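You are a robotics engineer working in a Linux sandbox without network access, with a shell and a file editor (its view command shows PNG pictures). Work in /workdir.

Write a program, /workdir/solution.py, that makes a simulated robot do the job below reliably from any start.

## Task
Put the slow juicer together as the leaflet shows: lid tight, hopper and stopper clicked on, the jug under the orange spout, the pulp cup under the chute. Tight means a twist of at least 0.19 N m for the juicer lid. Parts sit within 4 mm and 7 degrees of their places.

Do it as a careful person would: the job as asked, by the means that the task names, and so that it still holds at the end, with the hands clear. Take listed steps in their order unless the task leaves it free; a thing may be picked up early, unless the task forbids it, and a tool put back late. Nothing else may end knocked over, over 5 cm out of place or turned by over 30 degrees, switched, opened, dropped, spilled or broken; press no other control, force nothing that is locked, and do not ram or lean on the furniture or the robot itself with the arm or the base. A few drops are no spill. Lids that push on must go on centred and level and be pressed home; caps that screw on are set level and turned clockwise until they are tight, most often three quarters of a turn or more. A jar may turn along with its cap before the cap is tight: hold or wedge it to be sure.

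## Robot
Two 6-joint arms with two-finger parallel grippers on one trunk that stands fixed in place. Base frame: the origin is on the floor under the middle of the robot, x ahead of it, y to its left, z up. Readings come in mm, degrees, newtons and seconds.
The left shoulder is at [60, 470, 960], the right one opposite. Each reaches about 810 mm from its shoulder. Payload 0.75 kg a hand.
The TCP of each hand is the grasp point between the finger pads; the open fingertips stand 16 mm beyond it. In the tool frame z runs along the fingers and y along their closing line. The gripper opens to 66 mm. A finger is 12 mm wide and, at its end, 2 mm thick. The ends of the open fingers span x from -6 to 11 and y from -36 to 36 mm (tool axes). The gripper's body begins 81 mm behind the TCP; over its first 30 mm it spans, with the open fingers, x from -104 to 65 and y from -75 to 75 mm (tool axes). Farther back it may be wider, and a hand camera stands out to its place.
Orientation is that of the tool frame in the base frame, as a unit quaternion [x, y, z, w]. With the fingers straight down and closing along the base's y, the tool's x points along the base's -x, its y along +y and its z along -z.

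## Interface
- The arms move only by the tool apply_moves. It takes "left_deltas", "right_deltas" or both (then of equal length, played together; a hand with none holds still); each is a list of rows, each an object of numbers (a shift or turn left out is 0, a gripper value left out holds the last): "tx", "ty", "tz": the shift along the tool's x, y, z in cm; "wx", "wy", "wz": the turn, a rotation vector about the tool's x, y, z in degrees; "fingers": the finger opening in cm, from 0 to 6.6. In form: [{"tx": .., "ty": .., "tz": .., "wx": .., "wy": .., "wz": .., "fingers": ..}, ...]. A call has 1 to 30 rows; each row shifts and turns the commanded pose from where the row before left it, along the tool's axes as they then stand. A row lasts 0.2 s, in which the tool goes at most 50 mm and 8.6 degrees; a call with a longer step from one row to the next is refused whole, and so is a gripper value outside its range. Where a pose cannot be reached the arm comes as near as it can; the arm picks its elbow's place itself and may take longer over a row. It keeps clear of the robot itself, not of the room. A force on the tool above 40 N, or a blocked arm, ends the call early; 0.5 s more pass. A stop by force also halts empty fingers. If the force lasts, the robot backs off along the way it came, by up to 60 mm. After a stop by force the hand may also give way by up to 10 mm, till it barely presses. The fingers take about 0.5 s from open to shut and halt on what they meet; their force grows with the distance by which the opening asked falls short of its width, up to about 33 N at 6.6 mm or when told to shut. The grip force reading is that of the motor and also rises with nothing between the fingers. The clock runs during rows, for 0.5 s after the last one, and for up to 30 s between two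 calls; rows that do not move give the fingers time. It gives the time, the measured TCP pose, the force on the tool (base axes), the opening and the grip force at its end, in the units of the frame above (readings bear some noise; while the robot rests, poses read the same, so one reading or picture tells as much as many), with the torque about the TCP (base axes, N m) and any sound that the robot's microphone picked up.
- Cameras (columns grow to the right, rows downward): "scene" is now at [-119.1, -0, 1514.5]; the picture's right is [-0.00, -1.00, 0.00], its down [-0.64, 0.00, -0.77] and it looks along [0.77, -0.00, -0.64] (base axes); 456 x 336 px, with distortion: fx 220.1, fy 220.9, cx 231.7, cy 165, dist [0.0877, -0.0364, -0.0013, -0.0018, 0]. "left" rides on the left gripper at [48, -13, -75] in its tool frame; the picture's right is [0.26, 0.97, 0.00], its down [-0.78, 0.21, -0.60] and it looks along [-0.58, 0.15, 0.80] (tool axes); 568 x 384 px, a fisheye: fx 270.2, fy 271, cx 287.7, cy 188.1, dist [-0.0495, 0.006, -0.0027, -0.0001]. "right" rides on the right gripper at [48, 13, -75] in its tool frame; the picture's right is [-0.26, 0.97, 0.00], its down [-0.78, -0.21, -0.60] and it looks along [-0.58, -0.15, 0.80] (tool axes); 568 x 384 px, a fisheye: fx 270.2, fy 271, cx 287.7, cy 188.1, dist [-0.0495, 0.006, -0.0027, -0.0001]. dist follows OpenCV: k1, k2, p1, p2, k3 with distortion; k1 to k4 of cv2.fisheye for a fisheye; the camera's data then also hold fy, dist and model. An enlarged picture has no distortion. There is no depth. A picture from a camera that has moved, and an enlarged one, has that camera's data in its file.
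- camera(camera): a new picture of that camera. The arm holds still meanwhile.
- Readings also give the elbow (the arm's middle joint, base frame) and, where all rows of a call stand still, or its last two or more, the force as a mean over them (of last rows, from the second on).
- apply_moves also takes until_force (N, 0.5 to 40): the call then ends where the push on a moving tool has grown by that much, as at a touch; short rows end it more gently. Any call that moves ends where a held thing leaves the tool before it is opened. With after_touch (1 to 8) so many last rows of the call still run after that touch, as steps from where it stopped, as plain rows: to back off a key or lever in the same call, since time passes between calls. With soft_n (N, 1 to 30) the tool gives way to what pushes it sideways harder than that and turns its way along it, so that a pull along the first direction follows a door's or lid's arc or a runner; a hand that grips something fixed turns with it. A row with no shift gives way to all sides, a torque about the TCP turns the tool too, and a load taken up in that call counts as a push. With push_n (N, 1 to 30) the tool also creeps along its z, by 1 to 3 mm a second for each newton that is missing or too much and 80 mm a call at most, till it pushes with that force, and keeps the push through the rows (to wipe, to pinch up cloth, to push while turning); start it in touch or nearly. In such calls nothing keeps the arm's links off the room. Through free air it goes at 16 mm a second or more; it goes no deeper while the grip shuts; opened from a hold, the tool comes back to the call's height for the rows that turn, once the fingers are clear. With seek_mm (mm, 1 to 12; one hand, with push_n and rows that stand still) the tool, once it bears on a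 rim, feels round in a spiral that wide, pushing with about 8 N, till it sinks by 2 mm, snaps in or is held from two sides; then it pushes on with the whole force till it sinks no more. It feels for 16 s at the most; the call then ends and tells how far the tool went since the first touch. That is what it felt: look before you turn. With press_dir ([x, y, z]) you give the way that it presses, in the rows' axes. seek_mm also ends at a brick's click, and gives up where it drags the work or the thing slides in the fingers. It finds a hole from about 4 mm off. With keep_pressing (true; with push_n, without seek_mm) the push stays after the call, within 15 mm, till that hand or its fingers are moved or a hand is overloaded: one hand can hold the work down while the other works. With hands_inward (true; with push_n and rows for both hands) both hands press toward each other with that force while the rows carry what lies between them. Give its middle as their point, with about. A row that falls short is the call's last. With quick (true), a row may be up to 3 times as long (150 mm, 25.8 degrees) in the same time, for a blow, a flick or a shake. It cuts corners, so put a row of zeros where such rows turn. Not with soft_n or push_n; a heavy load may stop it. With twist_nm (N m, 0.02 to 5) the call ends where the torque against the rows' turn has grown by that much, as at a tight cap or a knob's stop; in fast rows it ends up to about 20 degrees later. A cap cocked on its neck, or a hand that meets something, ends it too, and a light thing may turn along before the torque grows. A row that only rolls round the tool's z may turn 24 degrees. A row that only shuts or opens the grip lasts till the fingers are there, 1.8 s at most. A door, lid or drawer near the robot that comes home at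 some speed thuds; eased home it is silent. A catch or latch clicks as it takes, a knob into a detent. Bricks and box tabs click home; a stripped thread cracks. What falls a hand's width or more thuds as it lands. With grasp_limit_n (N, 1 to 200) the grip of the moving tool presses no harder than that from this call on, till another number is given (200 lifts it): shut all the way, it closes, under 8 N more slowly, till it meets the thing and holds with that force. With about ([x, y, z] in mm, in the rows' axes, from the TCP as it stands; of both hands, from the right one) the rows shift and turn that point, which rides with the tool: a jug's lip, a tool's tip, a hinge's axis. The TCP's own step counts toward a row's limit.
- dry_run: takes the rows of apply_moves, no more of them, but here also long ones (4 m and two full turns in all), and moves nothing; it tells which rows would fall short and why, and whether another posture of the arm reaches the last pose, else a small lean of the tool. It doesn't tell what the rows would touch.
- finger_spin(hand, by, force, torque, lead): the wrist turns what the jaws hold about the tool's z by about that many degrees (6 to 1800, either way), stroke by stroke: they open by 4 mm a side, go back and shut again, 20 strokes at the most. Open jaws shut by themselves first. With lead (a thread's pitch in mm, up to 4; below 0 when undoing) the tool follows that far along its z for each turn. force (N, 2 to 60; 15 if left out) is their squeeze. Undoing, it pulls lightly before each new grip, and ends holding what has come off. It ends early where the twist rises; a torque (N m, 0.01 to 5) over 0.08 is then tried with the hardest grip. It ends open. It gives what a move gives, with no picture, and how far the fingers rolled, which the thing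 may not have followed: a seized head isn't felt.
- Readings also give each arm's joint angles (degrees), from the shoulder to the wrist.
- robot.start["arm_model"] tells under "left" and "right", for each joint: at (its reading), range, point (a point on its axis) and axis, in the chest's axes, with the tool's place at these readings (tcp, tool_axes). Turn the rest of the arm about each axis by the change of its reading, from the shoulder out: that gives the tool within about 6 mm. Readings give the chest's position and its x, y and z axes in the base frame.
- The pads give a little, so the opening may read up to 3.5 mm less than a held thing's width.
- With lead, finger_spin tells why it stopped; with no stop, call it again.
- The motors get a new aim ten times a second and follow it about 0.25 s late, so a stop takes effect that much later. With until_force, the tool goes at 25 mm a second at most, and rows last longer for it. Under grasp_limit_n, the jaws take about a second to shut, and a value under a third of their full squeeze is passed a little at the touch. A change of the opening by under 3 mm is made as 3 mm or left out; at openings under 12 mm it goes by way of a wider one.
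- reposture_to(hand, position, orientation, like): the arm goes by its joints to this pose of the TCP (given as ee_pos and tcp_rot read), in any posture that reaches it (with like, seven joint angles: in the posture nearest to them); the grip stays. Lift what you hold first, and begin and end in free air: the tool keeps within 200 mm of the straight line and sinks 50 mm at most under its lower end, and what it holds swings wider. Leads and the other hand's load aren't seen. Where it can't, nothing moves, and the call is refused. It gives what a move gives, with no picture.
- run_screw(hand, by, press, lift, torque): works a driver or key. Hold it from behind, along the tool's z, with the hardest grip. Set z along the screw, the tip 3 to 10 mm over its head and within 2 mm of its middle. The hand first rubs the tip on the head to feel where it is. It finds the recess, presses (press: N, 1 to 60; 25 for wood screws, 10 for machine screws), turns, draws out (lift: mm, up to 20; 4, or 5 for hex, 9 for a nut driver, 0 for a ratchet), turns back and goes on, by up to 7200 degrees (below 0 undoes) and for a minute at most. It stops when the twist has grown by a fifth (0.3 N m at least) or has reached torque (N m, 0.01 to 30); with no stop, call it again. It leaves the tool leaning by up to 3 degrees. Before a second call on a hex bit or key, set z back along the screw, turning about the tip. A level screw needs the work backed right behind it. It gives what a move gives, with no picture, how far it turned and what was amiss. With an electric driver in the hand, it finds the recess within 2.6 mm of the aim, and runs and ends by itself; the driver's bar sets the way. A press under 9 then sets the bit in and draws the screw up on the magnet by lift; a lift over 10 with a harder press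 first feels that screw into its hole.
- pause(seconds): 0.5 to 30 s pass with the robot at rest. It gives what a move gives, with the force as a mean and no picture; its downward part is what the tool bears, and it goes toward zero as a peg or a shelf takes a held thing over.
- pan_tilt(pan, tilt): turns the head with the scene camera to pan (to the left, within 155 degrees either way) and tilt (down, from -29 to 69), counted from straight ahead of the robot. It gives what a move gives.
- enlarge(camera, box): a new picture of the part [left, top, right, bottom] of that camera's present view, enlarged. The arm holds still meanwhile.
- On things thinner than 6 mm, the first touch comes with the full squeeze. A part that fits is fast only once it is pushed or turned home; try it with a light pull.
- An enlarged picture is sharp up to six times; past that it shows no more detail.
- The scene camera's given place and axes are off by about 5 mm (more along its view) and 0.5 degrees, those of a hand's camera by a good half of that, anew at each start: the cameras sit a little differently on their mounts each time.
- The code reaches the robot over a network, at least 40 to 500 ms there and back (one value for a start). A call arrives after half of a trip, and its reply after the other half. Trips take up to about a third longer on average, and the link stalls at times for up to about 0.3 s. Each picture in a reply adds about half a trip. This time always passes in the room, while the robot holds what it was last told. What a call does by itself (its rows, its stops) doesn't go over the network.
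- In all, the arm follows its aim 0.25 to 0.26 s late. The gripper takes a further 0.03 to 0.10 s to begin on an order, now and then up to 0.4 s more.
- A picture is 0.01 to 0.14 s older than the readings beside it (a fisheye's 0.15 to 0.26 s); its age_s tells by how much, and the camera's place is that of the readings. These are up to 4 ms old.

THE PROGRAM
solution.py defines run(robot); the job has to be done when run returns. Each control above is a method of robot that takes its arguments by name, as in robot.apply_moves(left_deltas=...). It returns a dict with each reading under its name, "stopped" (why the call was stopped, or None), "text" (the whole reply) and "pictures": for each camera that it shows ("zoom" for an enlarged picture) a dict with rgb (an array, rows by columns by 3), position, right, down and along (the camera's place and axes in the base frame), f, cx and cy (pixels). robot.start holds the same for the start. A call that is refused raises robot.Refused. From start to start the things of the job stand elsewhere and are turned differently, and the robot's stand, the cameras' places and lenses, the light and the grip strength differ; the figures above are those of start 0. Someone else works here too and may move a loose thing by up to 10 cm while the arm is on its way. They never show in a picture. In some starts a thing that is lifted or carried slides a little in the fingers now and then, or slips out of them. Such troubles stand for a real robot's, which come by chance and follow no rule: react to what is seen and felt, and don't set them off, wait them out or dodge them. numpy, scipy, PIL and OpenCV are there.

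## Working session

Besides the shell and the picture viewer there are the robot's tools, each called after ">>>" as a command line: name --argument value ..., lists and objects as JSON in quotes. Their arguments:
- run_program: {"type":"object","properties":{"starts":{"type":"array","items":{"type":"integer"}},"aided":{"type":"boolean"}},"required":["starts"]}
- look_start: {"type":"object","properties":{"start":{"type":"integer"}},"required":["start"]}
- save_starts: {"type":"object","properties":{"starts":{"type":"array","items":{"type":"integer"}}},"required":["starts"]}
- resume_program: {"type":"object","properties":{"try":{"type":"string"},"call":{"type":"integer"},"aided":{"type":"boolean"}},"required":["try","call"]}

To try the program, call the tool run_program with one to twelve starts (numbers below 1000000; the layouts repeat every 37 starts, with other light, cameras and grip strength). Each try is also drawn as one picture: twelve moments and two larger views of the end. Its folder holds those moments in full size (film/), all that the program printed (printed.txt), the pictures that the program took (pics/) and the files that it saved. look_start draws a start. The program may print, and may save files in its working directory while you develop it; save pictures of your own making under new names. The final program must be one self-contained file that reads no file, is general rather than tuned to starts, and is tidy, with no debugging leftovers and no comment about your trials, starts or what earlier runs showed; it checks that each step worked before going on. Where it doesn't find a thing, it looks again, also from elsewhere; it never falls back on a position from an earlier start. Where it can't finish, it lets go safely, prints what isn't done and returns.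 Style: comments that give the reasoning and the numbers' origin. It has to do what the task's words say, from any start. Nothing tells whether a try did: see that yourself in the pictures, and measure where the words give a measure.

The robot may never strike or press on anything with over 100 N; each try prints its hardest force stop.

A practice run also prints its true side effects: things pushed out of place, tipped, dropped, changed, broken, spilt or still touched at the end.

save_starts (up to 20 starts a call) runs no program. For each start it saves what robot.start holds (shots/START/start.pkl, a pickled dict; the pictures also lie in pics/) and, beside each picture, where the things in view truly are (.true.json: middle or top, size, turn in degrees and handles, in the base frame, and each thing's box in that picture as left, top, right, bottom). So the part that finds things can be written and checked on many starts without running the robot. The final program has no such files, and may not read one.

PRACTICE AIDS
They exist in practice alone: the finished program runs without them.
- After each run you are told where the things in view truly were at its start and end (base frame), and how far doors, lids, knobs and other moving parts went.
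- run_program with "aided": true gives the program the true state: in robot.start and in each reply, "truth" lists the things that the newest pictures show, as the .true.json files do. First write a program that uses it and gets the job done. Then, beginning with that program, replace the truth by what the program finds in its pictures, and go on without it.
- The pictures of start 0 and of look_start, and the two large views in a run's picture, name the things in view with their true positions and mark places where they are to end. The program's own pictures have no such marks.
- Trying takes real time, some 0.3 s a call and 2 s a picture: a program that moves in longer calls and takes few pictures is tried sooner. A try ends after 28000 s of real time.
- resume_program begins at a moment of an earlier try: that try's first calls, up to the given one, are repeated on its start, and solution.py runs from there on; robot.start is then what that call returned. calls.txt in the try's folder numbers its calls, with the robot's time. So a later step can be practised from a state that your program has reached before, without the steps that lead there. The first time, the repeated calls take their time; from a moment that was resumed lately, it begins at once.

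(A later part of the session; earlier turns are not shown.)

```bash
cd /workdir; cat src/c_arm.py
```

```text
from src.b_parts import *
# ----------------------------------------------------------------------------
# What is believed. The errors of the arms and the cameras and the places of the
# things share one covariance, so that every picture improves all of them.
# ----------------------------------------------------------------------------

def six(mm, degrees):
    return np.repeat([mm, degrees], 3).astype(float)


class Belief:
    def __init__(self):
        self.x, self.cov = np.zeros(0), np.zeros((0, 0))

    def add(self, sd):
        slot = slice(len(self.x), len(self.x) + len(sd))
        self.x, self.cov = np.pad(self.x, (0, len(sd))), np.pad(self.cov, (0, len(sd)))
        self.loosen(slot, sd)
        return slot

    def loosen(self, slot, sd, keep=1.0):
        """Lets these values drift by sd; only the share `keep` of what was known of them stays."""
        self.x[slot] *= keep
        self.cov[slot] *= keep
        self.cov[:, slot] *= keep
        self.cov[slot, slot] += np.diag(np.square(sd))

    def tell(self, rows, miss, sd):
        """Takes in that rows @ x is `miss` more than believed, give or take sd."""
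        gain = self.cov @ rows.T @ np.linalg.inv(rows @ self.cov @ rows.T + np.diag(np.square(sd)))
        self.x, self.cov = self.x + gain @ miss, self.cov - gain @ rows @ self.cov


class Body:
    """A thing, a finger or a camera. It stands in the room or rides on an arm (its parent)."""

    def __init__(self, belief, name, shape=None):
        self.belief, self.name, self.shape = belief, name, shape
        self.slot = belief.add(np.zeros(6))
        self.parent = self.local = None
        self.support = 0.0  # the share of its edges that the last look at it confirmed

    def put(self, M, sd):
        self.parent, self.local = None, M
        self.belief.loosen(self.slot, sd, keep=0)

    def forget(self):
        self.parent = self.local = None

    def ride(self, parent):
        """Goes over to another parent. Where it is, and how surely, stays the same."""
        M, before, change = self.pose, self.motion(), np.eye(len(self.belief.x))
        self.parent, self.local = parent, inv(parent.pose) @ M if parent else M
        self.belief.x[self.slot] = 0
        after = self.motion()
        change[self.slot] += np.linalg.solve(after[:, self.slot], before - after)
        self.belief.cov = change @ self.belief.cov @ change.T

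    def shake(self, sd, about=None):
        """Allows that it has shifted and turned by sd, about its foot or a point in its parent's frame."""
        A = carry(np.zeros(3) if about is None else about - self.relative[:3, 3]) * sd
        self.belief.cov[self.slot, self.slot] += A @ A.T

    def settle(self, M, sd):
        """Takes in that it has come to rest at M in its parent's frame."""
        self.belief.tell(np.eye(len(self.belief.x))[self.slot], gap(self.relative, M), sd)

    @property
    def known(self):
        return self.local is not None

    @property
    def relative(self):
        return nudged(self.local, self.belief.x[self.slot])

    @property
    def pose(self):
        return self.parent.pose @ self.relative if self.parent else self.relative

    def motion(self):
        """How the believed values move this body: 6 rows, a twist about the origin."""
        rows = self.parent.motion() if self.parent else np.zeros((6, len(self.belief.x)))
        R = self.parent.pose[:3, :3] if self.parent else np.eye(3)
        rows[:, self.slot] = carry(self.pose[:3, 3]) @ np.kron(np.eye(2), R)
        return rows


# ----------------------------------------------------------------------------
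# The arms. Angles used here: the arm's azimuth, the upper arm from the vertical,
# the elbow from straight, and the wrist's roll, pitch and roll.
# ----------------------------------------------------------------------------

AXES = np.s_[np.arange(6), :3, [2, 1, 1, 2, 1, 2]]  # picks each joint's axis from the stack of their frames


class Trouble(Exception):
    """A step did not go as planned."""


class Arm:
    # Inside the joints' ranges, and away from the straight elbow and wrist, where the arm is hard to steer.
    LOW, HIGH = np.array([-165, -70, 14, -135, 8, -170]), np.array([165, 76, 158, 135, 120, 170])
    # Friction holds each joint this far short of its aim (measured by moving to and fro in small steps).
    DRAG = np.array([0.17, 0.95, 0.45, 0.27, 0.32, 0.22])
    # A joint comes to rest this far from where it is sent, since it sticks and slips (the scatter of small steps).
    JERK = np.array([0.09, 0.14, 0.35, 0.22, 0.22, 0.18])
    # N m for each degree that a joint is kept from its aim (measured by pressing a fingertip on the board).
    STIFFNESS = np.array([2.0, 4.3, 4.5, 1.0, 2.3, 0.6])
    # Play in the gears, which the readings do not show (the scatter left when the hand camera checks them).
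    PLAY = np.array([0.12, 0.15, 0.2, 0.3, 0.3, 0.3])

    def __init__(self, robot, side, belief):
        self.robot, self.side, self.belief = robot, side, belief
        model = robot.start["arm_model"][side]
        joints = np.array([*model["point"], model["tcp"]]) + robot.start["chest position"]
        self.shoulder = joints[1]
        self.links = norm(joints[[3, 5, 7]] - joints[[1, 3, 5]])
        q = self.angles(pose(np.transpose(model["tool_axes"]), joints[7]))
        self.sense = np.sign(np.sum(np.delete(model["axis"], 2, 0) * np.array(self.frames(q))[AXES], 1))
        self.zero = q - self.sense * np.delete(model["at"], 2)
        # The true tool is off the read one by an offset in each joint, the play, and a shift and lean of the whole.
        self.offset, self.play = belief.add([1, 1.5, 1.5, 2.5, 3, 2.5]), belief.add(self.PLAY)
        self.stand = belief.add([10, 6, 6, 0.4, 0.7, 0.2])
        self.fingers = {s: Body(belief, "finger", FINGERS[s]) for s in FINGERS}
        self.camera, self.held, self.taken_from = Body(belief, side), None, None
        self.read(robot.start)
        self.aim, self.bias, self.drag = self.q.copy(), np.zeros(6), self.DRAG.copy()
        self.lag_cov = np.array([np.diag([0.3, 0.2 * d]) ** 2 for d in self.DRAG])
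        self.camera.parent = self
        self.camera.local = inv(self.tool(self.q)) @ View(robot.start["pictures"][side]).pose
        belief.loosen(self.camera.slot, six(3, 0.3))

    def read(self, reply):
        # The angles are read to 0.1 degree, which is 1 mm at the tool; the TCP's reading is ten times finer.
        q, tcp = self.sense * np.delete(reply[self.side + "_joint angles"], 2) + self.zero, reply[self.side + "_ee_pos"]
        levers = (self.tool(q + 0.01 * np.eye(6)) - self.tool(q))[:, :3, 3].T / 0.01
        self.q = q + levers.T @ np.linalg.solve(levers @ levers.T + 4 * np.eye(3), tcp - self.tool(q)[:3, 3])
        self.opening = reply[self.side + "_finger_gap"]
        self.force = np.array(reply[self.side + "_wrist_force"])
        for s, finger in self.fingers.items():
            finger.parent, finger.local = self, pose(p=(0, s * self.opening / 2, 0))

    def frames(self, q):
        """The frame after each joint, and the tool's."""
        q, M, out = np.asarray(q, float), pose(p=self.shoulder), []
        for k, (axis, length) in enumerate(zip((2, 1, 1, 2, 1, 2), (0, *self.links[:2], 0, 0, self.links[2]))):
            out.append(M @ hinge(axis, q[..., k]))
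            M = out[-1] @ pose(p=length * UP)
        return out + [M]

    def tool(self, q):
        return self.frames(q)[-1]

    def angles(self, H):
        """The angles that put the tool at H (or at a stack of poses), elbow up."""
        upper, fore, hand = self.links
        w = H[..., :3, 3] - hand * H[..., :3, 2] - self.shoulder
        cos = (norm(w) ** 2 - upper ** 2 - fore ** 2) / (2 * upper * fore)
        elbow = np.arccos(np.clip(cos, -1, 1))
        rise = np.arctan2(norm(w[..., :2]), w[..., 2]) - np.arctan2(fore * np.sin(elbow), upper + fore * np.cos(elbow))
        q = np.degrees([np.arctan2(w[..., 1], w[..., 0]), rise, elbow])
        W = hinge(1, -q[1] - q[2]) @ spin(-q[0]) @ H
        wrist = np.degrees([np.arctan2(W[..., 1, 2], W[..., 0, 2]), np.arccos(np.clip(W[..., 2, 2], -1, 1)),
                            np.arctan2(W[..., 2, 1], -W[..., 2, 0])])
        return np.moveaxis(np.concatenate([q, wrist]), 0, -1)

    def errors(self):
        x, base = self.belief.x, pose(p=self.shoulder)
        return x[self.offset] + x[self.play], nudged(base, x[self.stand]) @ inv(base)

    def true(self, q):
        """Where the tool is believed to be when the arm reads q."""
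        joints, stand = self.errors()
        return stand @ self.tool(q + joints)

    def reading_for(self, H, spare=0):
        """What the arm has to read for the tool truly to be at H, and whether it gets there with degrees to spare."""
        joints, stand = self.errors()
        q = self.angles(inv(stand) @ H)
        inside = np.all((q - joints > self.LOW + spare * np.array([1, 1, 3, 1, 1, 1])) & (q - joints < self.HIGH - spare), -1)
        return q - joints, inside & (q[..., 2] > 5)

    @property
    def pose(self):
        return self.true(self.q)

    def jacobian(self):
        """The twist about the origin that one degree of each joint gives."""
        joints, stand = self.errors()
        frames = stand @ np.array(self.frames(self.q + joints)[:6])
        axes = frames[AXES]
        return np.c_[np.radians(np.cross(frames[:, :3, 3], axes)), axes].T

    def motion(self):
        rows = np.zeros((6, len(self.belief.x)))
        rows[:, self.offset] = rows[:, self.play] = self.jacobian()
        rows[:, self.stand] = carry(self.shoulder)
        return rows

    def lag(self, q, way):
        """Reading less aim for joints that last moved in the given ways. The shoulder sags with the reach."""
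        reach = norm(self.tool(q)[:2, 3] - self.shoulder[:2])
        return np.array([0, 0.0011 * reach, 0.05, 0, 0.15, 0]) + self.bias - way * self.drag

    def learn_lag(self, aim, way, moved):
        """After a free move, the joints that were driven tell how they sag and how large their friction is."""
        miss = self.q - aim - self.lag(self.q, way)
        for j in np.nonzero(way)[0]:
            row, cov = np.array([1, -way[j]]), self.lag_cov[j] + np.diag([0.1 + 0.004 * moved[j], 0.005]) ** 2
            gain = cov @ row / (row @ cov @ row + 0.15 ** 2)
            self.bias[j] += gain[0] * miss[j]
            self.drag[j] = np.clip(self.drag[j] + gain[1] * miss[j], 0.6 * self.DRAG[j], 2 * self.DRAG[j])
            self.lag_cov[j] = cov - np.outer(gain, row @ cov)

    def send(self, rows, **options):
        """One call of apply_moves. Tells why it ended early, if it did."""
        before = self.q
        self.reply = self.robot.apply_moves(**{self.side + "_deltas": rows}, **options)
        self.read(self.reply)
        keep = 0.98 * np.exp(-np.abs(self.q - before).max() / 40)
        self.belief.loosen(self.play, self.PLAY * np.sqrt(1 - keep ** 2), keep)
        cut = self.reply["stopped"] or ("out of reach" if "out of reach" in self.reply["text"] else None)
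        if cut:  # the robot now aims at the pose that it read at the stop, which was a little earlier
            self.aim = self.q - self.lag(self.q, 0)
            self.lag_cov[:, 0, 0] += self.drag ** 2
        return cut

    def steps(self, aims, **options):
        """Sends rows that take the robot's aim through these angles. Tells why they ended early, if they did."""
        poses = [self.tool(self.aim)]
        for a, b in zip([self.aim] + aims, aims):  # a row may go 50 mm
            poses += list(self.tool(np.linspace(a, b, int(stride(self.tool(a), self.tool(b)) / 44) + 2)[1:]))
        rows, self.aim = [row_between(A, B) for A, B in zip(poses, poses[1:])], aims[-1].copy()
        for k in range(0, len(rows), 30):
            cut = self.send(rows[k:k + 30], **options)
            if cut:
                return cut
        return None

    def run(self, path, pace=30, touching=False, **options):
        """Moves so that the arm reads the angles of the path in turn, at `pace` mm a row.

        Every joint is aimed past its goal by its lag. One that has no way to go is left as it sticks. In free air
        the friction's share is taken back at the end, or the joints would creep on.
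        """
        aims, last, since, driven = [self.aim], self.q, self.q, np.zeros(6)
        for goal in path:
            way = np.where(np.abs(goal - since) > 0.05, np.sign(goal - since), 0)
            driven, since = np.where(way != 0, way, driven), np.where(way != 0, goal, since)
            count = int(stride(self.tool(last), self.tool(goal)) / pace) + 1
            for q in np.linspace(last, goal, count + 1)[1:]:
                aims.append(np.where(way != 0, q - self.lag(q, way), aims[-1]))
            last = goal
        before, end = self.q, aims[-1]
        cut = self.steps(aims[1:] + ([end] if touching else [end] * 3 + [end - driven * self.drag]), **options)
        if not cut and not touching:
            self.learn_lag(end, driven, np.abs(self.q - before))
        return cut

    def relax(self):
        """Aims at where the arm is, so that it no longer pushes on what it touches."""
        return self.steps([self.q - self.lag(self.q, 0)])

    def line(self, *goals, step=12):
        """The readings along straight lines through these true poses."""
        A, path = self.pose, []
        for B in goals:
            count = int(stride(A, B) / step) + 1
            path += [nudged(A, gap(A, B) * k / count) for k in range(1, count + 1)]
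            A = B
        q, fine = self.reading_for(np.array(path))
        if not fine[-1] or np.abs(np.diff(np.vstack([self.q, q]), axis=0)).max() > 40:
            raise Trouble(f"the {self.side} hand cannot reach")
        return q

    def miss(self, H, point):
        """The twist, about a point that rides on the tool, that would take the tool to H."""
        twist = gap(self.pose, H)
        twist[:3] = apply(H, point) - apply(self.pose, point)
        return twist

    def steer(self, H, point, caution):
        """The readings for a short step that brings a point of the tool to its place at H.

        A joint jerks whenever it moves, so beside the shoulder only those are used that gain more than their jerk
        (times `caution`) costs. The elbow jerks too much to be of use.
        """
        slack = six(0.3, 1.5)
        J, miss = carry(-apply(self.pose, point)) @ self.jacobian() / slack[:, None], self.miss(H, point) / slack
        options = []
        for used in itertools.product((0, 1), [1], [0], (0, 1), (0, 1), (0, 1)):
            A = J * used
            step = np.linalg.solve(A.T @ A + np.eye(6) / 4 ** 2, A.T @ miss)
            options.append((np.sum((A @ step - miss) ** 2) + np.sum((caution * self.JERK * A) ** 2), step))
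        return self.q + min(options, key=lambda option: option[0])[1]

    def press(self, H, point, force):
        """Aims past H by what each joint gives under a force (base axes) at a point that rides on the tool.

        A plain step downward would push mostly along the fingers, where the arm is stiffest, and shove the work aside.
        """
        levers = (carry(-apply(H, point)) @ self.jacobian())[:3]
        return self.run([self.reading_for(H)[0] + np.degrees(force @ levers) / 1000 / self.STIFFNESS], 5, touching=True)

    def grip(self, opening, rows=2, **options):
        return self.send([{"fingers": opening / 10}] + [{"tx": 0}] * rows, **options)

    def limbs(self):
        """Upper arm and forearm, as far as they hide things or are in the way."""
        joints, stand = self.errors()
        frames = self.frames(self.q + joints)
        return Shape(Wire(apply(stand, [frames[k][:3, 3] for k in (1, 2, 4)]), 42))


def stride(A, B):
    """The size of a step in mm; a degree counts 5.5 mm, about as in the limits of a row."""
    twist = gap(A, B)
    return max(norm(twist[:3]), 5.5 * norm(twist[3:]))


def row_between(A, B):
    step = inv(A) @ B
    return dict(zip(("tx", "ty", "tz", "wx", "wy", "wz"), map(float, [*step[:3, 3] / 10, *rotvec(step[:3, :3])])))
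```

```bash
cd /workdir; cat src/d_eyes.py src/d_find.py
```

```text
from src.c_arm import *
# ----------------------------------------------------------------------------
# Looking: the believed edges of everything in view are drawn onto the picture's.
# ----------------------------------------------------------------------------

def visible_edges(view, shape, M, screens=(), spacing=4.5):
    """Points and across-directions (in the shape's frame) of the edges that the view should show of a shape at M."""
    eye, middle = view.pose[:3, 3], apply(M, shape.middle)
    local_eye, scale = apply(inv(M), eye), view.lens["f"] / max(norm(middle - eye), 60)
    none = np.zeros((0, 3)), np.zeros((0, 3))
    off_axis = np.arccos(np.clip(unit(middle - eye) @ view.pose[:3, 2], -1, 1))
    if off_axis - np.arcsin(min(1, shape.reach / norm(middle - eye))) > view.half_angle:
        return none
    X, N, outline, which = shape.edges(local_eye, np.clip(spacing / scale, 1, min(9, shape.reach / 8)))
    keep = np.nonzero(view.shows(view.project(apply(M, X))))[0]
    keep = keep[~shape.hides((X + 0.3 * N * outline[:, None])[keep], local_eye, which=which[keep])]
    for screen, S, grow in screens:
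        if len(keep):
            keep = keep[~screen.hides(apply(inv(S) @ M, X[keep]), apply(inv(S), eye), grow)]
    return (X[keep], N[keep]) if len(keep) > 5 else none


def pixel_rates(view, X, about):
    """Pixels of the points X, and how a twist about a point moves them: (6, n, 2)."""
    uv = view.project(X)
    steps = [np.eye(3)[k] + 0 * X for k in range(3)] + [np.radians(np.cross(np.eye(3)[k], X - about)) for k in range(3)]
    return uv, np.array([view.project(X + step) - uv for step in steps])


class Eyes:
    def __init__(self, robot, belief, arms, things):
        self.robot, self.belief, self.arms, self.things = robot, belief, arms, things
        self.head = Body(belief, "scene")
        self.wide = {arm.side: View(robot.start["pictures"][arm.side]) for arm in arms}
        for arm in arms:
            self.wide[arm.side].mount(arm.camera, self.wide[arm.side].pose)
        self.dice = np.random.default_rng(0)

    def aim_head(self, tilt):
        self.robot.pan_tilt(pan=0, tilt=tilt)
        self.head.put(self.picture(self.head).pose, six(9, 0.6))

    def picture(self, camera):
        view = View(self.robot.camera(camera=camera.name)["pictures"][camera.name])
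        self.wide[camera.name] = view.mount(camera, view.pose)
        if camera.parent:  # the arm may have crept since it was read
            camera.parent.q = camera.parent.angles(view.pose @ inv(camera.local))
        return view

    def zoom(self, camera, point, field):
        """An enlarged picture, about `field` mm wide round a point."""
        wide, arm = self.wide[camera.name], camera.parent
        wide.follow()
        width = np.clip(field * wide.lens["f"] / norm(point - wide.pose[:3, 3]), wide.size[0] / 6, wide.size[0] / 2)
        half = width / 2 * (np.ones(2) if arm else wide.size / wide.size[0])
        uv = np.clip(wide.project(point), half, wide.size - half)
        reply = self.robot.enlarge(camera=camera.name, box=[float(b) for b in (*(uv - half), *(uv + half))])
        return View(reply["pictures"]["zoom"]).mount(camera, arm.tool(arm.q) @ camera.local if arm else camera.local)

    def panorama(self):
        """The table in one picture, pieced together from enlarged ones. It is taken bare of the arms."""
        def matrix(lens):
            return (np.array([[lens["f"], 0, lens["cx"]], [0, lens["f"], lens["cy"]], [0, 0, 1]])
                    @ [lens["right"], lens["down"], lens["along"]])

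        lens = {key: self.wide["scene"].lens[key] for key in ("position", "right", "down", "along")}
        lens.update(f=800, cx=700, cy=340)
        total = np.zeros((540, 1400, 4), np.float32)
        for x, y in itertools.product((370, 680), (-540, -180, 180, 540)):
            tile = self.zoom(self.head, np.array([x, y, TABLE + 40]), 520)
            fade = np.outer(*[np.hanning(n) for n in tile.size[::-1]])[..., None]  # a seam would look like an edge
            total += cv2.warpPerspective(np.float32(np.dstack([tile.lens["rgb"] * fade, fade])),
                                         matrix(lens) @ np.linalg.inv(matrix(tile.lens)), total.shape[1::-1])
        lens["rgb"] = total[..., :3] / np.maximum(total[..., 3:], 1e-9)
        return View({**lens, "bare": True}).mount(self.head, self.head.local)

    def arms_in(self, view):
        return [] if "bare" in view.lens else self.arms

    def screens(self, view, but=None):
        """All that may hide something in this view, each with the margin that its edges are given."""
        out = [(b.shape, b.pose, -0.4 if b.name == "board" else 1.5) for b in self.things.values() if b.known and b is not but]
        for arm in self.arms_in(view):
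            out += [(f.shape, f.pose, 1.5) for f in arm.fingers.values() if f is not but]
            if view.camera is not arm.camera:
                out += [(HAND, arm.pose, 3), (arm.limbs(), np.eye(4), 5)]
        return out

    def sights(self, views, only=None):
        """The edges that each view should show of each body."""
        out = []
        for view in views:
            view.follow()
            fingers = [f for arm in self.arms_in(view) for f in arm.fingers.values()]
            for body in only or fingers + [b for b in self.things.values() if b.known]:
                # Only the wedge of a finger is modelled closely enough to measure by, and not at an enlarged close-up.
                if body.name == "finger" and body.parent is view.camera.parent and "dist" not in view.lens:
                    continue
                X, N = visible_edges(view, body.shape, body.pose, self.screens(view, body))
                keep = X[:, 2] > -30 if body.name == "finger" else slice(None)
                if len(X[keep]):
                    out.append((view, body, X[keep], N[keep]))
        return out

    def leeway(self, group):
        """How far these sights of one view may be off together: rows and spread of their twist, and the sd in pixels."""
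        view, lead = max(group, key=lambda s: len(s[2]))[:2]
        view.follow()
        about = apply(lead.pose, lead.shape.middle)
        rows = carry(-about) @ (lead.motion() - view.camera.motion())
        value, axes = np.linalg.eigh(rows @ self.belief.cov @ rows.T)
        spread = axes * np.sqrt(np.maximum(value, 0))
        X = np.vstack([apply(b.pose, X) for _, b, X, _ in group])
        N = np.vstack([N @ b.pose[:3, :3].T for _, b, _, N in group])
        X, N = X[::len(X) // 350 + 1], N[::len(X) // 350 + 1]
        d = view.across(X, N)[1]
        sd = np.median(norm(np.einsum("knc,nc,kj->nj", pixel_rates(view, X, about)[1], d, spread)))
        return X, d, about, rows, spread, sd

    def home_in(self, view, sights):
        """Tries guesses drawn from the belief, so that the fine fit starts within a few pixels of the edges.

        Things that can only be off together are tried together, and those with the most edges first.
        """
        mine, variance = sorted((s for s in sights if s[0] is view), key=lambda s: -len(s[2])), np.diag(self.belief.cov)
        own = [s for s in mine if s[1].name == "finger" and s[1].parent is view.camera.parent]
        hands = [[s for s in mine if s[1].parent is arm] for arm in self.arms if arm is not view.camera.parent]
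        firm = [s for s in mine if s[1].parent not in self.arms and np.all(variance[s[1].slot][:5] < [150, 150, 150, 1, 1])]
        for group in [own, firm, *hands] + [[s] for s in mine if s[1].name != "finger"]:
            points = sum(len(s[2]) for s in group)
            if points < 25:
                continue
            X, d, about, rows, spread, sd = self.leeway(group)
            if sd < 2.5 or (group is not own and points < 8 * sd and all(s[1].name == "finger" for s in group)):
                continue
            centre = np.zeros(6)
            for count, share in ((int(np.clip(100 * sd ** 2, 1000, 6000)), 1.4), (600, 0.3), (300, 0.1)):
                twist = spread @ centre
                uv, rates = pixel_rates(view, about + twist[:3] + (X - about) @ rot(twist[3:]).T, about + twist[:3])
                draws = np.vstack([np.zeros(6), share * self.dice.standard_normal((count, 6))])
                shifts = ((draws @ spread.T) @ rates.reshape(6, -1)).reshape(len(draws), -1, 2)
                score = view.agreement(view.edge_maps(4 if sd * share > 4 else 2), uv + shifts, d)
                centre = centre + draws[np.argmax(score - 0.004 * norm(centre + draws) ** 2)]
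            self.belief.tell(rows, spread @ centre, six(0.7, 0.3))

    def register(self, views, only=None):
        """Updates the belief by these pictures. Tells, for each thing they should show, how many edge points it had."""
        belief = self.belief
        prior, cov = belief.x.copy(), belief.cov.copy()
        sights = self.sights(views, only)
        for view in views:
            self.home_in(view, sights)
        vague = {sight[:2] for sight in sights if self.leeway([sight])[-1] > 4}
        belief.cov, doubted = cov, set()
        for reach in (8, 6, 5, 4, 3, 3, 2.5):
            if reach in (8, 4):
                sights = [sight for sight in self.sights(views, only) if sight[:2] not in vague]
            H, g, hits = np.zeros(cov.shape), np.zeros(len(cov)), {}
            for view, body, X, N in sights:
                view.follow()
                M = body.pose
                about = apply(M, X.mean(0))
                info, pull, hit = edge_pull(view, apply(M, X), N @ M[:3, :3].T, about, reach)
                hits.setdefault(body, []).append(hit)
                if body not in doubted:
                    # However many points agree, the shapes and the lens are only this good.
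                    slop = six(1.5, 0.3) if body.name == "board" else six(0.15, 0.15)
                    damp = np.linalg.inv(np.eye(6) + info @ np.diag(slop ** 2))
                    rows = carry(-about) @ (body.motion() - view.camera.motion())
                    H, g = H + rows.T @ damp @ info @ rows, g + rows.T @ damp @ pull
            hits = {body: np.concatenate(h) for body, h in hits.items()}
            if reach <= 4:
                doubted = {body for body, h in hits.items() if h.mean() < FAINT}
            inverse = np.linalg.inv(np.eye(len(cov)) + H @ cov)
            belief.x = prior + cov @ inverse @ (g + H @ (belief.x - prior))
        belief.cov = (cov @ inverse + (cov @ inverse).T) / 2
        for body, h in hits.items():
            body.support = h.mean()
        return {body: len(h) for body, h in hits.items()}


FAINT = 0.25  # a thing with fewer of its edges confirmed is not where it is believed to be


def edge_pull(view, X, N, about, reach):
    """Normal equations for the twist about a point that lays these edges on the picture's, and which are met."""
    miss, scale, sure = view.match(X, N, reach)
    weight = sure / (1 + (miss * scale / (0.35 * reach)) ** 2) ** 2 / ((0.7 / scale) ** 2 + 0.2 ** 2) / 3
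    J = np.c_[N, np.radians(np.cross(X - about, N))]
    return J.T @ (J * weight[:, None]), J.T @ (weight * miss), sure * (np.abs(miss) < 0.3 + 1 / scale)
from src.d_eyes import *
# ----------------------------------------------------------------------------
# Finding things anywhere on the table: each is tried at every place, and in
# every way that it can rest, for edges of its outline beside its colour.
# ----------------------------------------------------------------------------

def grid(xs, ys, step):
    return np.stack(np.meshgrid(np.arange(*xs, step), np.arange(*ys, step), [0.0]), -1).reshape(-1, 3)


def ground(board, P):
    """The height of what lies under the points: the board or the table."""
    on = np.all(np.abs(apply(inv(board.pose), P)[..., :2]) < board.shape.box[1, :2], -1)
    return board.pose[2, 3] + on * board.shape.box[1, 2]


def lying_tilts(shape):
    """The tilts at which a round thing lies on one straight stretch of its outline without falling over."""
    rz = np.vstack([s.rz for s in shape.solids if isinstance(s, Lathe) and not s.at.any()])
    rim = rz[ConvexHull(rz).vertices]
    along, middle = np.roll(rim, -1, 0) - rim, np.array([0, shape.middle[2]]) - rim
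    under = np.sum(middle * unit(along), 1)
    tilts = np.degrees(np.arctan2(along[:, 1], along[:, 0]))
    return [t for t in tilts[(under > -3) & (under < norm(along) + 3) & (norm(along) > 6)] if t > 30]


class Search:
    SURE = 0.5  # the share of its edges that a thing must show; where it truly is, it shows 0.6 to 0.9

    def __init__(self, eyes, views):
        self.eyes, self.views, self.board = eyes, views, eyes.things["board"]

    def wood(self, view):
        """The board's colour in this picture, which stands for the light and the camera's cast."""
        uv = view.project(apply(self.board.pose, grid((-150, 151), (-380, 381), 20)))
        tones = view.sample(uv[None])[0][view.shows(uv)]
        return np.median(tones if len(tones) > 20 else view.tones.reshape(-1, 3), 0)

    def unexplained(self, view, name):
        """How near each pixel is to this thing's colour; 0 where something known is."""
        like = view.likeness(self.wood(view) + COLOURS[name])
        for shape, M, _ in self.eyes.screens(view, self.board):
            for solid in shape.solids:
                P = apply(M, solid.skin(25))
                uv = view.project(P[(P - view.pose[:3, 3]) @ view.pose[:3, 2] > 0])
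                if len(uv):
                    outline = cv2.convexHull(np.int32(np.clip(uv, -2000, 4000).round()))
                    cv2.fillConvexPoly(like, outline, 0)
                    cv2.polylines(like, [outline], True, 0, 5)
        return like

    def scores(self, shape, poses, maps):
        """How well the pictures agree with each of these poses, which differ in place only."""
        total, cells = np.zeros(len(poses)), np.unique(poses[:, :2, 3] // 160, axis=0, return_inverse=True)[1].ravel()
        for cell, (view, edges) in itertools.product(range(cells.max() + 1), zip(self.views, maps)):
            k = np.nonzero(cells == cell)[0]
            M = poses[k].mean(0)
            X, N = visible_edges(view, shape, M, spacing=8)
            if len(X):
                uv = view.project(apply(poses[k], X))
                score = view.agreement(edges, uv, view.across(apply(M, X), N @ M[:3, :3].T)[1])
                total[k] += np.where(view.shows(uv).mean(1) > 0.6, np.maximum(score, 0), 0)
        return total

    def rested(self, shape, attitude, places):
        """Poses of a shape in this attitude, let down with its middle over each of the places."""
        P = apply(attitude, shape.skin(5) - shape.middle * UP)
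        low = P[ConvexHull(P).vertices]
        low = low[low[:, 2] < low[:, 2].min() + 13]
        poses = np.tile(attitude @ pose(p=-shape.middle * UP), (len(places), 1, 1))
        poses[:, :3, 3] += places + (ground(self.board, places[:, None] + low) - low[:, 2]).max(1)[:, None] * UP
        return poses

    def peaks(self, shape, poses, scores, count):
        """The best poses that are not in a known thing's place, nor near a better one."""
        out = []
        for k in np.argsort(-scores)[:1000]:
            P = apply(poses[k], shape.skin(12))
            taken = any(b.shape.dist(apply(inv(b.pose), P)).min() < -3 or norm(b.pose[:3, 3] - poses[k][:3, 3]) < 25
                        for b in self.eyes.things.values() if b.known and b is not self.board)
            apart = np.sort([norm(apply(M, shape.skin(12)) - P).max() for M in out] + [1e3, 1e3])
            if not taken and apart[0] > 25 and apart[1] > 130:
                out.append(poses[k])
                LOG2('        score',scores[k].round(2),poses[k][:3,3].round())
                if len(out) == count:
                    break
        return out

    def board_guess(self):
        """The board is yellower than the table along all four sides, whatever else stands on parts of them."""
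        view, places, total = self.views[0], grid((300, 750), (-300, 300), 4) + (TABLE + 12) * UP, 0
        corners = self.board.shape.box[1] * np.array([(-1, -1, 0), (1, -1, 0), (1, 1, 0), (-1, 1, 0)])
        for a, b in zip(corners, np.roll(corners, -1, 0)):
            X, outward = places[:, None] + spaced(a, b, norm(b - a) / 24), np.cross(unit(b - a), UP)
            inner, outer = (view.sample(view.project(X + mm * outward))[..., 2] for mm in (-8, 8))
            total = total + np.tanh(np.median(inner - outer, 1) / 0.06)
        return pose(p=places[total.argmax()] - 12 * UP)

    def guesses(self, name):
        """Poses of a thing with their uncertainty: standing ones first, then those that lean on the board's edge or lie."""
        if name == "board":
            yield self.board_guess(), [8, 8, 0.3, 0.1, 0.1, 1]
            return
        shape = Shape(*[s for s in SHAPES[name].solids if isinstance(s, Lathe) and not s.at.any()])
        places, maps = grid((-230, 280), (-600, 601), 5) + self.board.pose[:3, 3] * [1, 1, 0], []
        places = places[LEAFLET.dist(apply(inv(self.board.pose), places + (TABLE + 10) * UP)) > 10]
        fill, P = 0, places + (TABLE + 12 + 0.8 * shape.middle[2]) * UP
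        for view in self.views:
            view.follow()
            like, uv = self.unexplained(view, name), view.project(P)
            maps.append(view.edge_maps(4) * cv2.dilate(np.minimum(2 * like, 1), np.ones((7, 7))))
            fill = fill + view.sample(uv[None], cv2.GaussianBlur(like, (0, 0), 0.2 * shape.reach))[0, :, 0] * view.shows(uv)
        poses = self.rested(shape, np.eye(4), places)
        poses = poses[poses[:, 2, 3] < ground(self.board, places) + 1]
        standing = self.peaks(shape, poses, self.scores(shape, poses, maps), 3)
        for M in standing[:1]:
            yield self.turned(name, M), [5, 5, 0.3, 0.3, 0.3, 3]
        near, foot = places[np.argsort(-fill)[:900]], shape.solids[-1].rz[1, 0]
        for tilts, sd in (((11, 15, 20), [7, 7, 0.5, 4, 4, 4]), (lying_tilts(shape), [5, 5, 1.5, 4, 4, 8])):
            sets = []
            for tilt, way in itertools.product(tilts, range(0, 360, 20)):
                poses = self.rested(shape, spin(way) @ hinge(1, tilt) @ spin(-way), near)
                if tilt < 30:  # leaning, it touches the table with one side of its foot and has the other over the board
                    low, high = (apply(poses, apply(spin(way), (s * foot, 0, 0))[None])[:, 0] for s in (1, -1))
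                    poses = poses[(low[:, 2] < TABLE + 4) & (ground(self.board, high) > TABLE + 6)]
                if len(poses) and (tilt < 175 or way == 0):
                    sets.append(poses)
            if sets:
                for M in self.peaks(shape, np.vstack(sets), np.concatenate([self.scores(shape, s, maps) for s in sets]), 3):
                    yield self.turned(name, M), sd
        for M in standing[1:]:
            yield self.turned(name, M), [5, 5, 0.3, 0.3, 0.3, 3]

    def turned(self, name, M):
        """The pose turned about its axis so that the part's orange piece lies on the most orange."""
        if name not in PARTS or not PARTS[name].period:
            return M
        poses = M @ spin(np.arange(0, 360, 3))
        P, total = apply(poses, SHAPES[name].solids[-1].skin(5)), 0
        for view in self.views:
            uv = view.project(P)
            orange = cv2.GaussianBlur(view.likeness(self.wood(view) + ORANGE), (0, 0), 2)
            total = total + (view.sample(uv, orange)[..., 0] * view.shows(uv)).mean(1)
        return poses[np.argmax(total)]

    def find(self, name):
        """Fits each guess to the pictures, and keeps the best if enough of its edges are there."""
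        body, belief = self.eyes.things[name], self.eyes.belief
        body.forget()
        before, best = (belief.x, belief.cov), None
        for M, sd in self.guesses(name):
            belief.x, belief.cov = before[0].copy(), before[1].copy()
            body.put(M, six(0, 0))
            P = apply(M, body.shape.skin(8))
            body.shake(sd, P[P[:, 2] < P[:, 2].min() + 1].mean(0))  # it stays on the ground where it touches
            points = self.eyes.register(self.views, [body]).get(body, 0)
            LOG2('     ',name,apply(M,body.shape.middle*UP).round(),round(lean(M)),'->',apply(body.pose,body.shape.middle*UP).round(),round(lean(body.pose)),points,round(body.support,2))
            merit = body.support - 0.12 * (lean(M) > 30)  # from one side a standing thing may look like a lying one
            if points > 12 and body.support > (self.SURE if name in COLOURS else FAINT) and (not best or merit > best[0]):
                best = merit, body.support, M, belief.x, belief.cov
            body.local, (belief.x, belief.cov) = None, before
            if best and best[0] > self.SURE + 0.15:
                break
        if best:
            body.support, body.local, belief.x, belief.cov = best[1:]
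        return body.known
```

```bash
cd /workdir; cat src/e_plan.py src/f_moves.py
```

```text
from src.d_find import *
# ----------------------------------------------------------------------------
# Planning: clearance, ways through the air, and how to take and set down a part.
# ----------------------------------------------------------------------------

PAD = np.array([2.0, 0, 10])  # the middle of the fingers' contact, in the tool frame
TURNS = np.arange(0, 360, 15)
HOVER = 55  # from this far off a part is looked at before the fingers go round it


def hand_points(opening):
    return np.vstack([HAND.skin(14)] + [FINGERS[s].skin(5) + (0, s * opening / 2, 0) for s in FINGERS])


def strain(q):
    """How awkward a posture is: a stretched elbow jerks, and joints near their ends leave no room to correct."""
    over = np.maximum(np.array([-140, -50, 50, -40, 35, -140]) - q, 0) + np.maximum(q - [140, 65, 140, 40, 105, 140], 0)
    return np.sum((over / [15, 10, 16, 45, 15, 18]) ** 2, -1) + (q[..., 3] / 70) ** 2


@dataclass
class Transfer:
    """One way to take a part and set it down."""

    arm: Arm
    grasp: np.ndarray   # the tool in the part's frame
    turn: float         # by how much the part ends turned about its axis from the goal's pose
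    cost: float


class Planner:
    def __init__(self, arms, things):
        self.arms, self.things = arms, things

    def obstacles(self, arm, skip=()):
        out = [(b.shape, b.pose) for b in self.things.values() if b.known and b.parent is not arm and b.name not in skip]
        for other in self.arms:
            if other is not arm:
                out += [(HAND, other.pose), (other.limbs(), np.eye(4))] + [(f.shape, f.pose) for f in other.fingers.values()]
        return out + [(LEAFLET, self.things["board"].pose)]

    def room(self, P, obstacles, most=40):
        """The least distance of each set of points (sets, n, 3) from the table and the obstacles, up to `most`."""
        least = np.minimum(P[..., 2] - self.things["board"].pose[2, 3], most)
        for shape, M in obstacles:
            Q = apply(inv(M), P.reshape(-1, 3)).reshape(P.shape)
            near = np.all((Q > shape.box[0] - most) & (Q < shape.box[1] + most), -1)
            if near.any():
                least[near] = np.minimum(least[near], shape.dist(Q[near]))
        return least.min(-1)

    def clearance(self, arm, q, points, obstacles):
        """The same for the forearm and for points that ride on the tool, at each of a stack of readings."""
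        frames = arm.frames(q)
        forearm = apply(frames[2], np.linspace(0, arm.links[1], 8)[:, None] * UP)
        return np.minimum(self.room(apply(arm.true(q), points), obstacles), self.room(forearm, obstacles, 85) - 45)

    def route(self, arm, goal):
        """A way to the readings `goal`: up, across and down, as low as keeps 25 mm from everything."""
        points, obstacles = hand_points(arm.opening)[::2], self.obstacles(arm)
        if arm.held:
            points = np.vstack([points, apply(arm.held.relative, arm.held.shape.skin(9))])
        ends = self.clearance(arm, np.array([arm.q, goal]), points, obstacles)

        def raised(q, mm):
            H = arm.true(q)
            straight, fine = arm.reading_for(shifted(H, mm * UP))
            swing = np.degrees(mm / max(norm(H[:2, 3] - arm.shoulder[:2]), 250))
            return straight if fine and straight[2] > 30 else np.clip(q + [0, -swing, 0, 0, swing, 0], arm.LOW, arm.HIGH)

        best, lifts = None, (0, 30, 60, 100, 150, 210)
        for a, b in sorted(itertools.product(lifts, lifts), key=sum):
            if best and best[0] < 0.25 * (a + b):
                break
            corners = [arm.q, raised(arm.q, a / 2), raised(arm.q, a), raised(goal, b), raised(goal, b / 2), goal]
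            q = np.vstack([np.linspace(u, v, int(stride(arm.tool(u), arm.tool(v)) / 18) + 2)[1:]
                           for u, v in zip(corners, corners[1:])])
            place = arm.tool(np.vstack([arm.q, q]))[:, :3, 3]
            gone = np.cumsum(norm(np.diff(place, axis=0)))
            wanted = np.minimum(np.minimum(ends[0] + 0.2 * gone, ends[1] + 0.2 * (gone[-1] - gone)), 25)
            free = self.clearance(arm, q, points, obstacles)
            cost = 0.25 * (a + b) + 12 * np.maximum(wanted - free, 0).max()
            if np.all(free > 0.5 * wanted - 2) and (best is None or cost < best[0]):
                best = cost, corners[1:]
        if best is None:
            raise Trouble(f"no free way for the {arm.side} hand")
        return best[1]

    @staticmethod
    def holds(part):
        """Tool poses in the part's frame (variant, turn round its axis), and what speaks against each variant.

        The fingers close across the wall or the axis; the hand may pitch about that line. Pitched forward, its
        camera looks in under the part and the arm reaches farther.
        """
        pitches = np.arange(-70, 71, 10) if part.radius else np.arange(-100, 101, 10)
        variants = [(side, pitch) for side in ((1, -1) if part.radius else (1,)) for pitch in pitches]
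        poses = [pose(p=(0, side * part.radius, part.height)) @ hinge(0, -side * part.taper) @ hinge(1, 180 - pitch)
                 @ pose(p=-PAD) for side, pitch in variants]
        return spin(TURNS) @ np.array(poses)[:, None], np.array([((pitch - 20) / 30) ** 2 for _, pitch in variants])

    @staticmethod
    def way_in(name, M):
        """A part is come at along its axis, but from above if it lies and is taken round its middle."""
        return M[:3, 2] if lean(M) < 40 or PARTS[name].radius else UP

    def transfer(self, arm, name, start, goal, seated, wish=None):
        """The best way for this arm to bring a part from the pose start to the pose goal, or None.

        A round part may be turned freely on the way.
        """
        part, shape = PARTS[name], SHAPES[name]
        holds, awkward = self.holds(part)
        (drop, lead), others = (part.drop, part.lead) if seated else (0, 0), self.obstacles(arm, skip=[name])
        readings, costs = [], []
        for M, rises in ((start, (0, 12, 30, HOVER)), (goal, np.linspace(drop, max(lead + 30, 45), 4))):
            q, fine = arm.reading_for(np.array([shifted(M @ holds, r * self.way_in(name, M)) for r in rises]), 4)
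            readings.append(q)
            costs.append(np.where(fine.all(0), (strain(q[0]) + strain(q[-1])) / 2, np.inf))
        keyed = np.where(wrap(TURNS[None] - TURNS[:, None], part.period or 1) == 0, 0, np.inf)
        total = awkward[:, None, None] + costs[0][:, :, None] + costs[1][:, None, :] + keyed
        if wish:
            total += wish(holds)[:, :, None]
        total += (np.abs(readings[0][0][:, :, None, 5] - readings[1][0][:, None, :, 5]) / 150) ** 2
        hands = hand_points(min(part.width + 24, 66)), hand_points(part.width + 10)

        @functools.cache
        def tightness(end, variant, turn):
            """The cost of want of room at one end."""
            if shape.dist(apply(holds[variant, turn], hands[0])).min() < 2:
                return np.inf
            free = self.clearance(arm, readings[end][:, variant, turn], hands[end], others).min()
            return np.inf if free < 0.5 else 0 if end and drop else (max(10 - free, 0) / 4) ** 2

        best = None
        for k in np.argsort(total, axis=None):
            variant, a, b = np.unravel_index(k, total.shape)
            cost, bound = total[variant, a, b], best.cost if best else 1e3
            if cost >= bound:
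                break
            if cost + tightness(0, variant, a) < bound:
                cost += tightness(0, variant, a) + tightness(1, variant, b)
                if cost < bound:
                    best = Transfer(arm, holds[variant, a], TURNS[b] - TURNS[a], cost)
        return best

    def best(self, arms, *job):
        """The cheapest transfer by any of these arms, or None."""
        return min(filter(None, [self.transfer(arm, *job) for arm in arms]), key=lambda way: way.cost, default=None)

    def spots(self, name, arms, keep_free):
        """Free places on the board for a part, as poses; roomy ones that these arms reach with ease come first."""
        board, size = self.things["board"], np.abs(SHAPES[name].box[:, :2]).max()
        xs, ys = (board.shape.box[:, k] + [size + 8, -size - 7] for k in (0, 1))
        places = apply(board.pose, grid(xs, ys, 25) + board.shape.box[1] * UP)
        taken = [(b.shape, b.pose) for b in self.things.values() if b.known and b.name not in ("board", name)] + keep_free
        P = np.vstack([apply(M, shape.skin(12)) for shape, M in taken])
        room = norm(places[:, None, :2] - P[:, :2]).min(1) - size
        far = sum(np.maximum(norm(places[:, :2] - arm.shoulder[:2]) - 480, 0) ** 2 / 150 for arm in arms)
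        order = np.argsort(far + 0.2 * norm(places - self.things[name].pose[:3, 3]) - 4 * np.minimum(room, 45))
        return [pose(p=places[k]) for k in order if room[k] > 14]

    def stroke(self, arm):
        """The best way for this arm to turn the lid: its cost, the hold, and the turns between which it can swing."""
        lid, (holds, _) = self.things["lid"].pose, self.holds(PARTS["lid"])
        points, others, best = hand_points(66), self.obstacles(arm, skip=["lid"]), (np.inf, None, None)
        for hold in holds[10:17]:  # pitched by 0 to 60 degrees
            q, fine = arm.reading_for(lid @ hold, 4)
            cost = np.where(fine & (self.clearance(arm, q, points, others) > 6), strain(q), np.inf)
            for first, count in itertools.product(range(len(TURNS)), range(3, 8)):
                k = (first - np.arange(count + 1)) % len(TURNS)
                if np.abs(np.diff(q[k], axis=0)).max() < 40:
                    option = cost[k].max() + 30 / count, hold[first], TURNS[count]
                    best = min(best, option, key=lambda o: o[0])
        return best
from src.e_plan import *
# ----------------------------------------------------------------------------
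# Handling: finding, taking and setting down
# ----------------------------------------------------------------------------

class Hands:
    def __init__(self, robot):
        self.robot, self.belief = robot, Belief()
        self.arms = [Arm(robot, side, self.belief) for side in ("left", "right")]
        self.things = {name: Body(self.belief, name, shape) for name, shape in SHAPES.items()}
        self.eyes = Eyes(robot, self.belief, self.arms, self.things)
        self.planner = Planner(self.arms, self.things)

    def home(self, arm):
        """The readings at which an arm is out of the way and its camera has the juicer in view from the side."""
        side = np.sign(arm.shoulder[1])
        return arm.angles(pose(p=(310, 500 * side, 1060)) @ spin(-88 * side) @ hinge(1, 142))

    def move(self, arm, path, pace=30, **options):
        cut = arm.run(path, pace, **options)
        if cut and arm.held and "left the tool" in cut:
            name = arm.held.name
            arm.held = arm.held.forget()
            raise Trouble(f"the {name} slipped out of the fingers")
        if cut:
            raise Trouble(f"the {arm.side} arm was stopped: {cut}")

    def travel(self, arm, H):
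        goal, fine = arm.reading_for(H)
        if not fine:
            raise Trouble(f"the {arm.side} hand cannot reach")
        self.move(arm, self.planner.route(arm, goal), 25 if arm.held else 40)

    def rest(self, arm):
        if np.abs(arm.q - self.home(arm)).max() > 3:
            self.move(arm, self.planner.route(arm, self.home(arm)), 40)
        if arm.opening < 60:  # open fingers hide less
            arm.grip(66)

    def missing(self):
        return [name for name in ("board", *COLOURS) if not self.things[name].known]

    def check(self, views):
        """Takes in these pictures. Tells which loose things are not where they were, and forgets those places."""
        seen = self.eyes.register(views)
        gone = [body for body, points in seen.items()
                if body.name in PARTS and body.parent is None and points > 40 and body.support < FAINT]
        for body in gone + [body for body in self.things.values() if body.parent in gone]:
            body.forget()
        return gone

    def survey(self):
        """Finds all that is not known: by the head's camera, and then from above by those of the hands."""
        for arm in self.arms:
            self.rest(arm)
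        whole, board = self.eyes.panorama(), self.things["board"]
        self.check([whole])
        wanted = self.missing()
        for name in wanted:
            if name != "stopper" and not Search(self.eyes, [whole]).find(name) and name == "board":
                raise Trouble("the board is not to be seen")
        for ahead, aside in ((-110, 330), (-110, 210), (0, 400), (-150, 480)):
            # From one side alone, a small thing or one that seems to lie is easily mistaken.
            doubtful = [name for name in wanted[wanted[:1] == ["board"]:] if self.doubtful(name)]
            if not doubtful:
                break
            for arm in self.arms:
                side = np.sign(arm.shoulder[1])
                H = pose(p=board.pose[:3, 3] + (ahead, aside * side, 340)) @ hinge(1, 180)
                if arm.reading_for(H)[1]:
                    self.travel(arm, H)
            views = [self.eyes.picture(arm.camera) for arm in self.arms]
            self.check(views)
            for name in [name for name in COLOURS if name in doubtful or not self.things[name].known]:
                Search(self.eyes, [whole] + views).find(name)
            wanted = self.missing()

    def doubtful(self, name):
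        body = self.things[name]
        return not body.known or lean(body.pose) > 30 or body.support < 0.6

    def look(self, arm, point, aside=False):
        """Looks at a place with the hand's camera and the head's and, if asked, with the other hand's from the side."""
        if arm.held:
            arm.held.shake(six(0.3, 0.4), PAD)
        places = {body: body.pose[:3, 3] for body in self.things.values() if body.known}
        views = [self.eyes.picture(arm.camera), self.eyes.zoom(self.eyes.head, point, 260)]
        views += [self.eyes.zoom(other.camera, point, 260) for other in self.arms if aside and other is not arm]
        for body in self.check(views):
            Search(self.eyes, [self.eyes.zoom(self.eyes.head, places[body], 420), views[0]]).find(body.name)
        for sd in (3, 8):
            if arm.held and arm.held.support < 0.45:  # it may have slid in the fingers
                arm.held.shake(six(sd, 1.5 * sd), PAD)
                self.eyes.register(views, [arm.held])

    def trim(self, arm, H, point, caution):
        """Lines up a point of the tool so that a turn of the shoulder alone takes it to its place at H.

        Tells the shoulder's angle for that, and whether the arm was moved.
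        """
        for attempt in range(6):
            goal = arm.steer(H, point, caution + 0.1 * attempt)
            step = np.where(np.arange(6) == 1, arm.q, goal)
            if attempt == 5 or np.abs(step - arm.q).max() <= 0.05:
                return goal[1], attempt > 0
            self.move(arm, [step], 8)

    def take_hold(self, arm, name, grasp):
        """Shuts the fingers on a part, with the tool at `grasp` in the part's frame."""
        body, part = self.things[name], PARTS[name]
        planned = body.pose

        def at(mm):
            return shifted(body.pose @ grasp, mm * self.planner.way_in(name, body.pose))

        arm.grip(min(part.width + 24, 66))
        self.travel(arm, at(HOVER))
        if body.parent is None:
            body.shake([2, 2, 0.3, 0.3, 0.3, 0.5] if lean(planned) < 3 else six(2, 3))
        for mm in (18, 0):
            self.look(arm, apply(body.pose, body.shape.middle))
            if not body.known or stride(planned, body.pose @ spin(0 if part.period else -yaw(inv(planned) @ body.pose))) > 45:
                raise Trouble(f"the {name} is not where it was")
            path = arm.line(at(mm))
            if self.planner.clearance(arm, path, hand_points(arm.opening), self.planner.obstacles(arm, [name])).min() < -1:
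                raise Trouble(f"there is no room for the fingers at the {name}")
            self.move(arm, path, 12)
        for _ in range(2):
            if norm(arm.miss(at(0), PAD)[:3]) > 1.5:
                self.move(arm, [arm.steer(at(0), PAD, 0.8)], 8)
        arm.grip(0, 4)
        if not part.width - 4.5 < arm.opening < part.width + 4:
            raise Trouble(f"the fingers did not shut on the {name} as they should")

    def pick(self, arm, name, grasp):
        body = self.things[name]
        self.take_hold(arm, name, grasp)
        arm.held, arm.taken_from = body, body.pose
        body.ride(arm)
        self.draw_back(arm, UP)
        body.shake(six(1.5, 3), PAD)
        self.look(arm, apply(body.pose, body.shape.middle))
        if body.support < FAINT:
            raise Trouble(f"the {name} did not come along")

    def lower(self, arm, at, point, end):
        """Goes down in short steps to the height `end`, or until it lags behind them. Tells the height reached."""
        def height():
            return -arm.miss(at(0), point)[2]

        aim = height()
        while aim > end and height() < aim + 3.5:
            aim = max(min(aim, height()) - 4.5, end)
            self.move(arm, arm.line(at(aim)), 5, touching=True)
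        return height()

    def enter(self, arm, at, point, height):
        """Lines up just above a height, by pictures from three sides, and goes 4 mm below it by the shoulder alone."""
        self.move(arm, arm.line(at(height + 8)), 10)
        for caution in (0.35, 0.6, 0.85):
            self.look(arm, apply(arm.pose, point()), aside=True)
            if abs(arm.miss(at(height + 8), point())[2]) > 4 or norm(arm.miss(at(height), point())[:2]) > 7:
                self.move(arm, arm.line(at(height + 8)), 8)
            shoulder, moved = self.trim(arm, at(height), point(), caution)
            if not moved:
                break
        beyond = np.degrees(4 / norm(arm.pose[:2, 3] - arm.shoulder[:2]))
        self.move(arm, [np.where(np.arange(6) == 1, shoulder + beyond, arm.q)], 3, touching=True)

    def let_go(self, arm, width, way):
        """Opens the fingers a little and draws them back."""
        if arm.held:
            arm.held.ride(None)
            arm.held.shake([1.5, 1.5, 1.5, 1.5, 1.5, 2])
            arm.held = None
        arm.relax()
        arm.grip(min(width + 11, 66), 3, grasp_limit_n=200)
        self.draw_back(arm, way)

    def draw_back(self, arm, way):
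        """Goes 40 mm this way; at the end of its reach the arm also comes back a little."""
        for back in (0, 8, 20, 40):
            H = shifted(arm.pose, 40 * way + back * unit(arm.shoulder - arm.pose[:3, 3]))
            if arm.reading_for(H)[1]:
                return self.move(arm, arm.line(H), 10)

    def set_down(self, arm, goal):
        """Stands what the hand holds at a free place."""
        body = arm.held

        def at(mm):
            return shifted(goal, mm * UP) @ inv(body.relative)

        self.travel(arm, at(30))
        body.shake(six(1, 2), PAD)
        self.look(arm, goal[:3, 3])
        self.move(arm, arm.line(at(6)), 8)
        self.lower(arm, at, body.relative[:3, 3], -2.5)
        self.let_go(arm, PARTS[body.name].width, self.planner.way_in(body.name, goal))
        body.settle(goal, [20, 20, 0.3, 0.3, 0.3, 20] if lean(goal) < 3 else six(20, 20))
        self.look(arm, goal[:3, 3])
```

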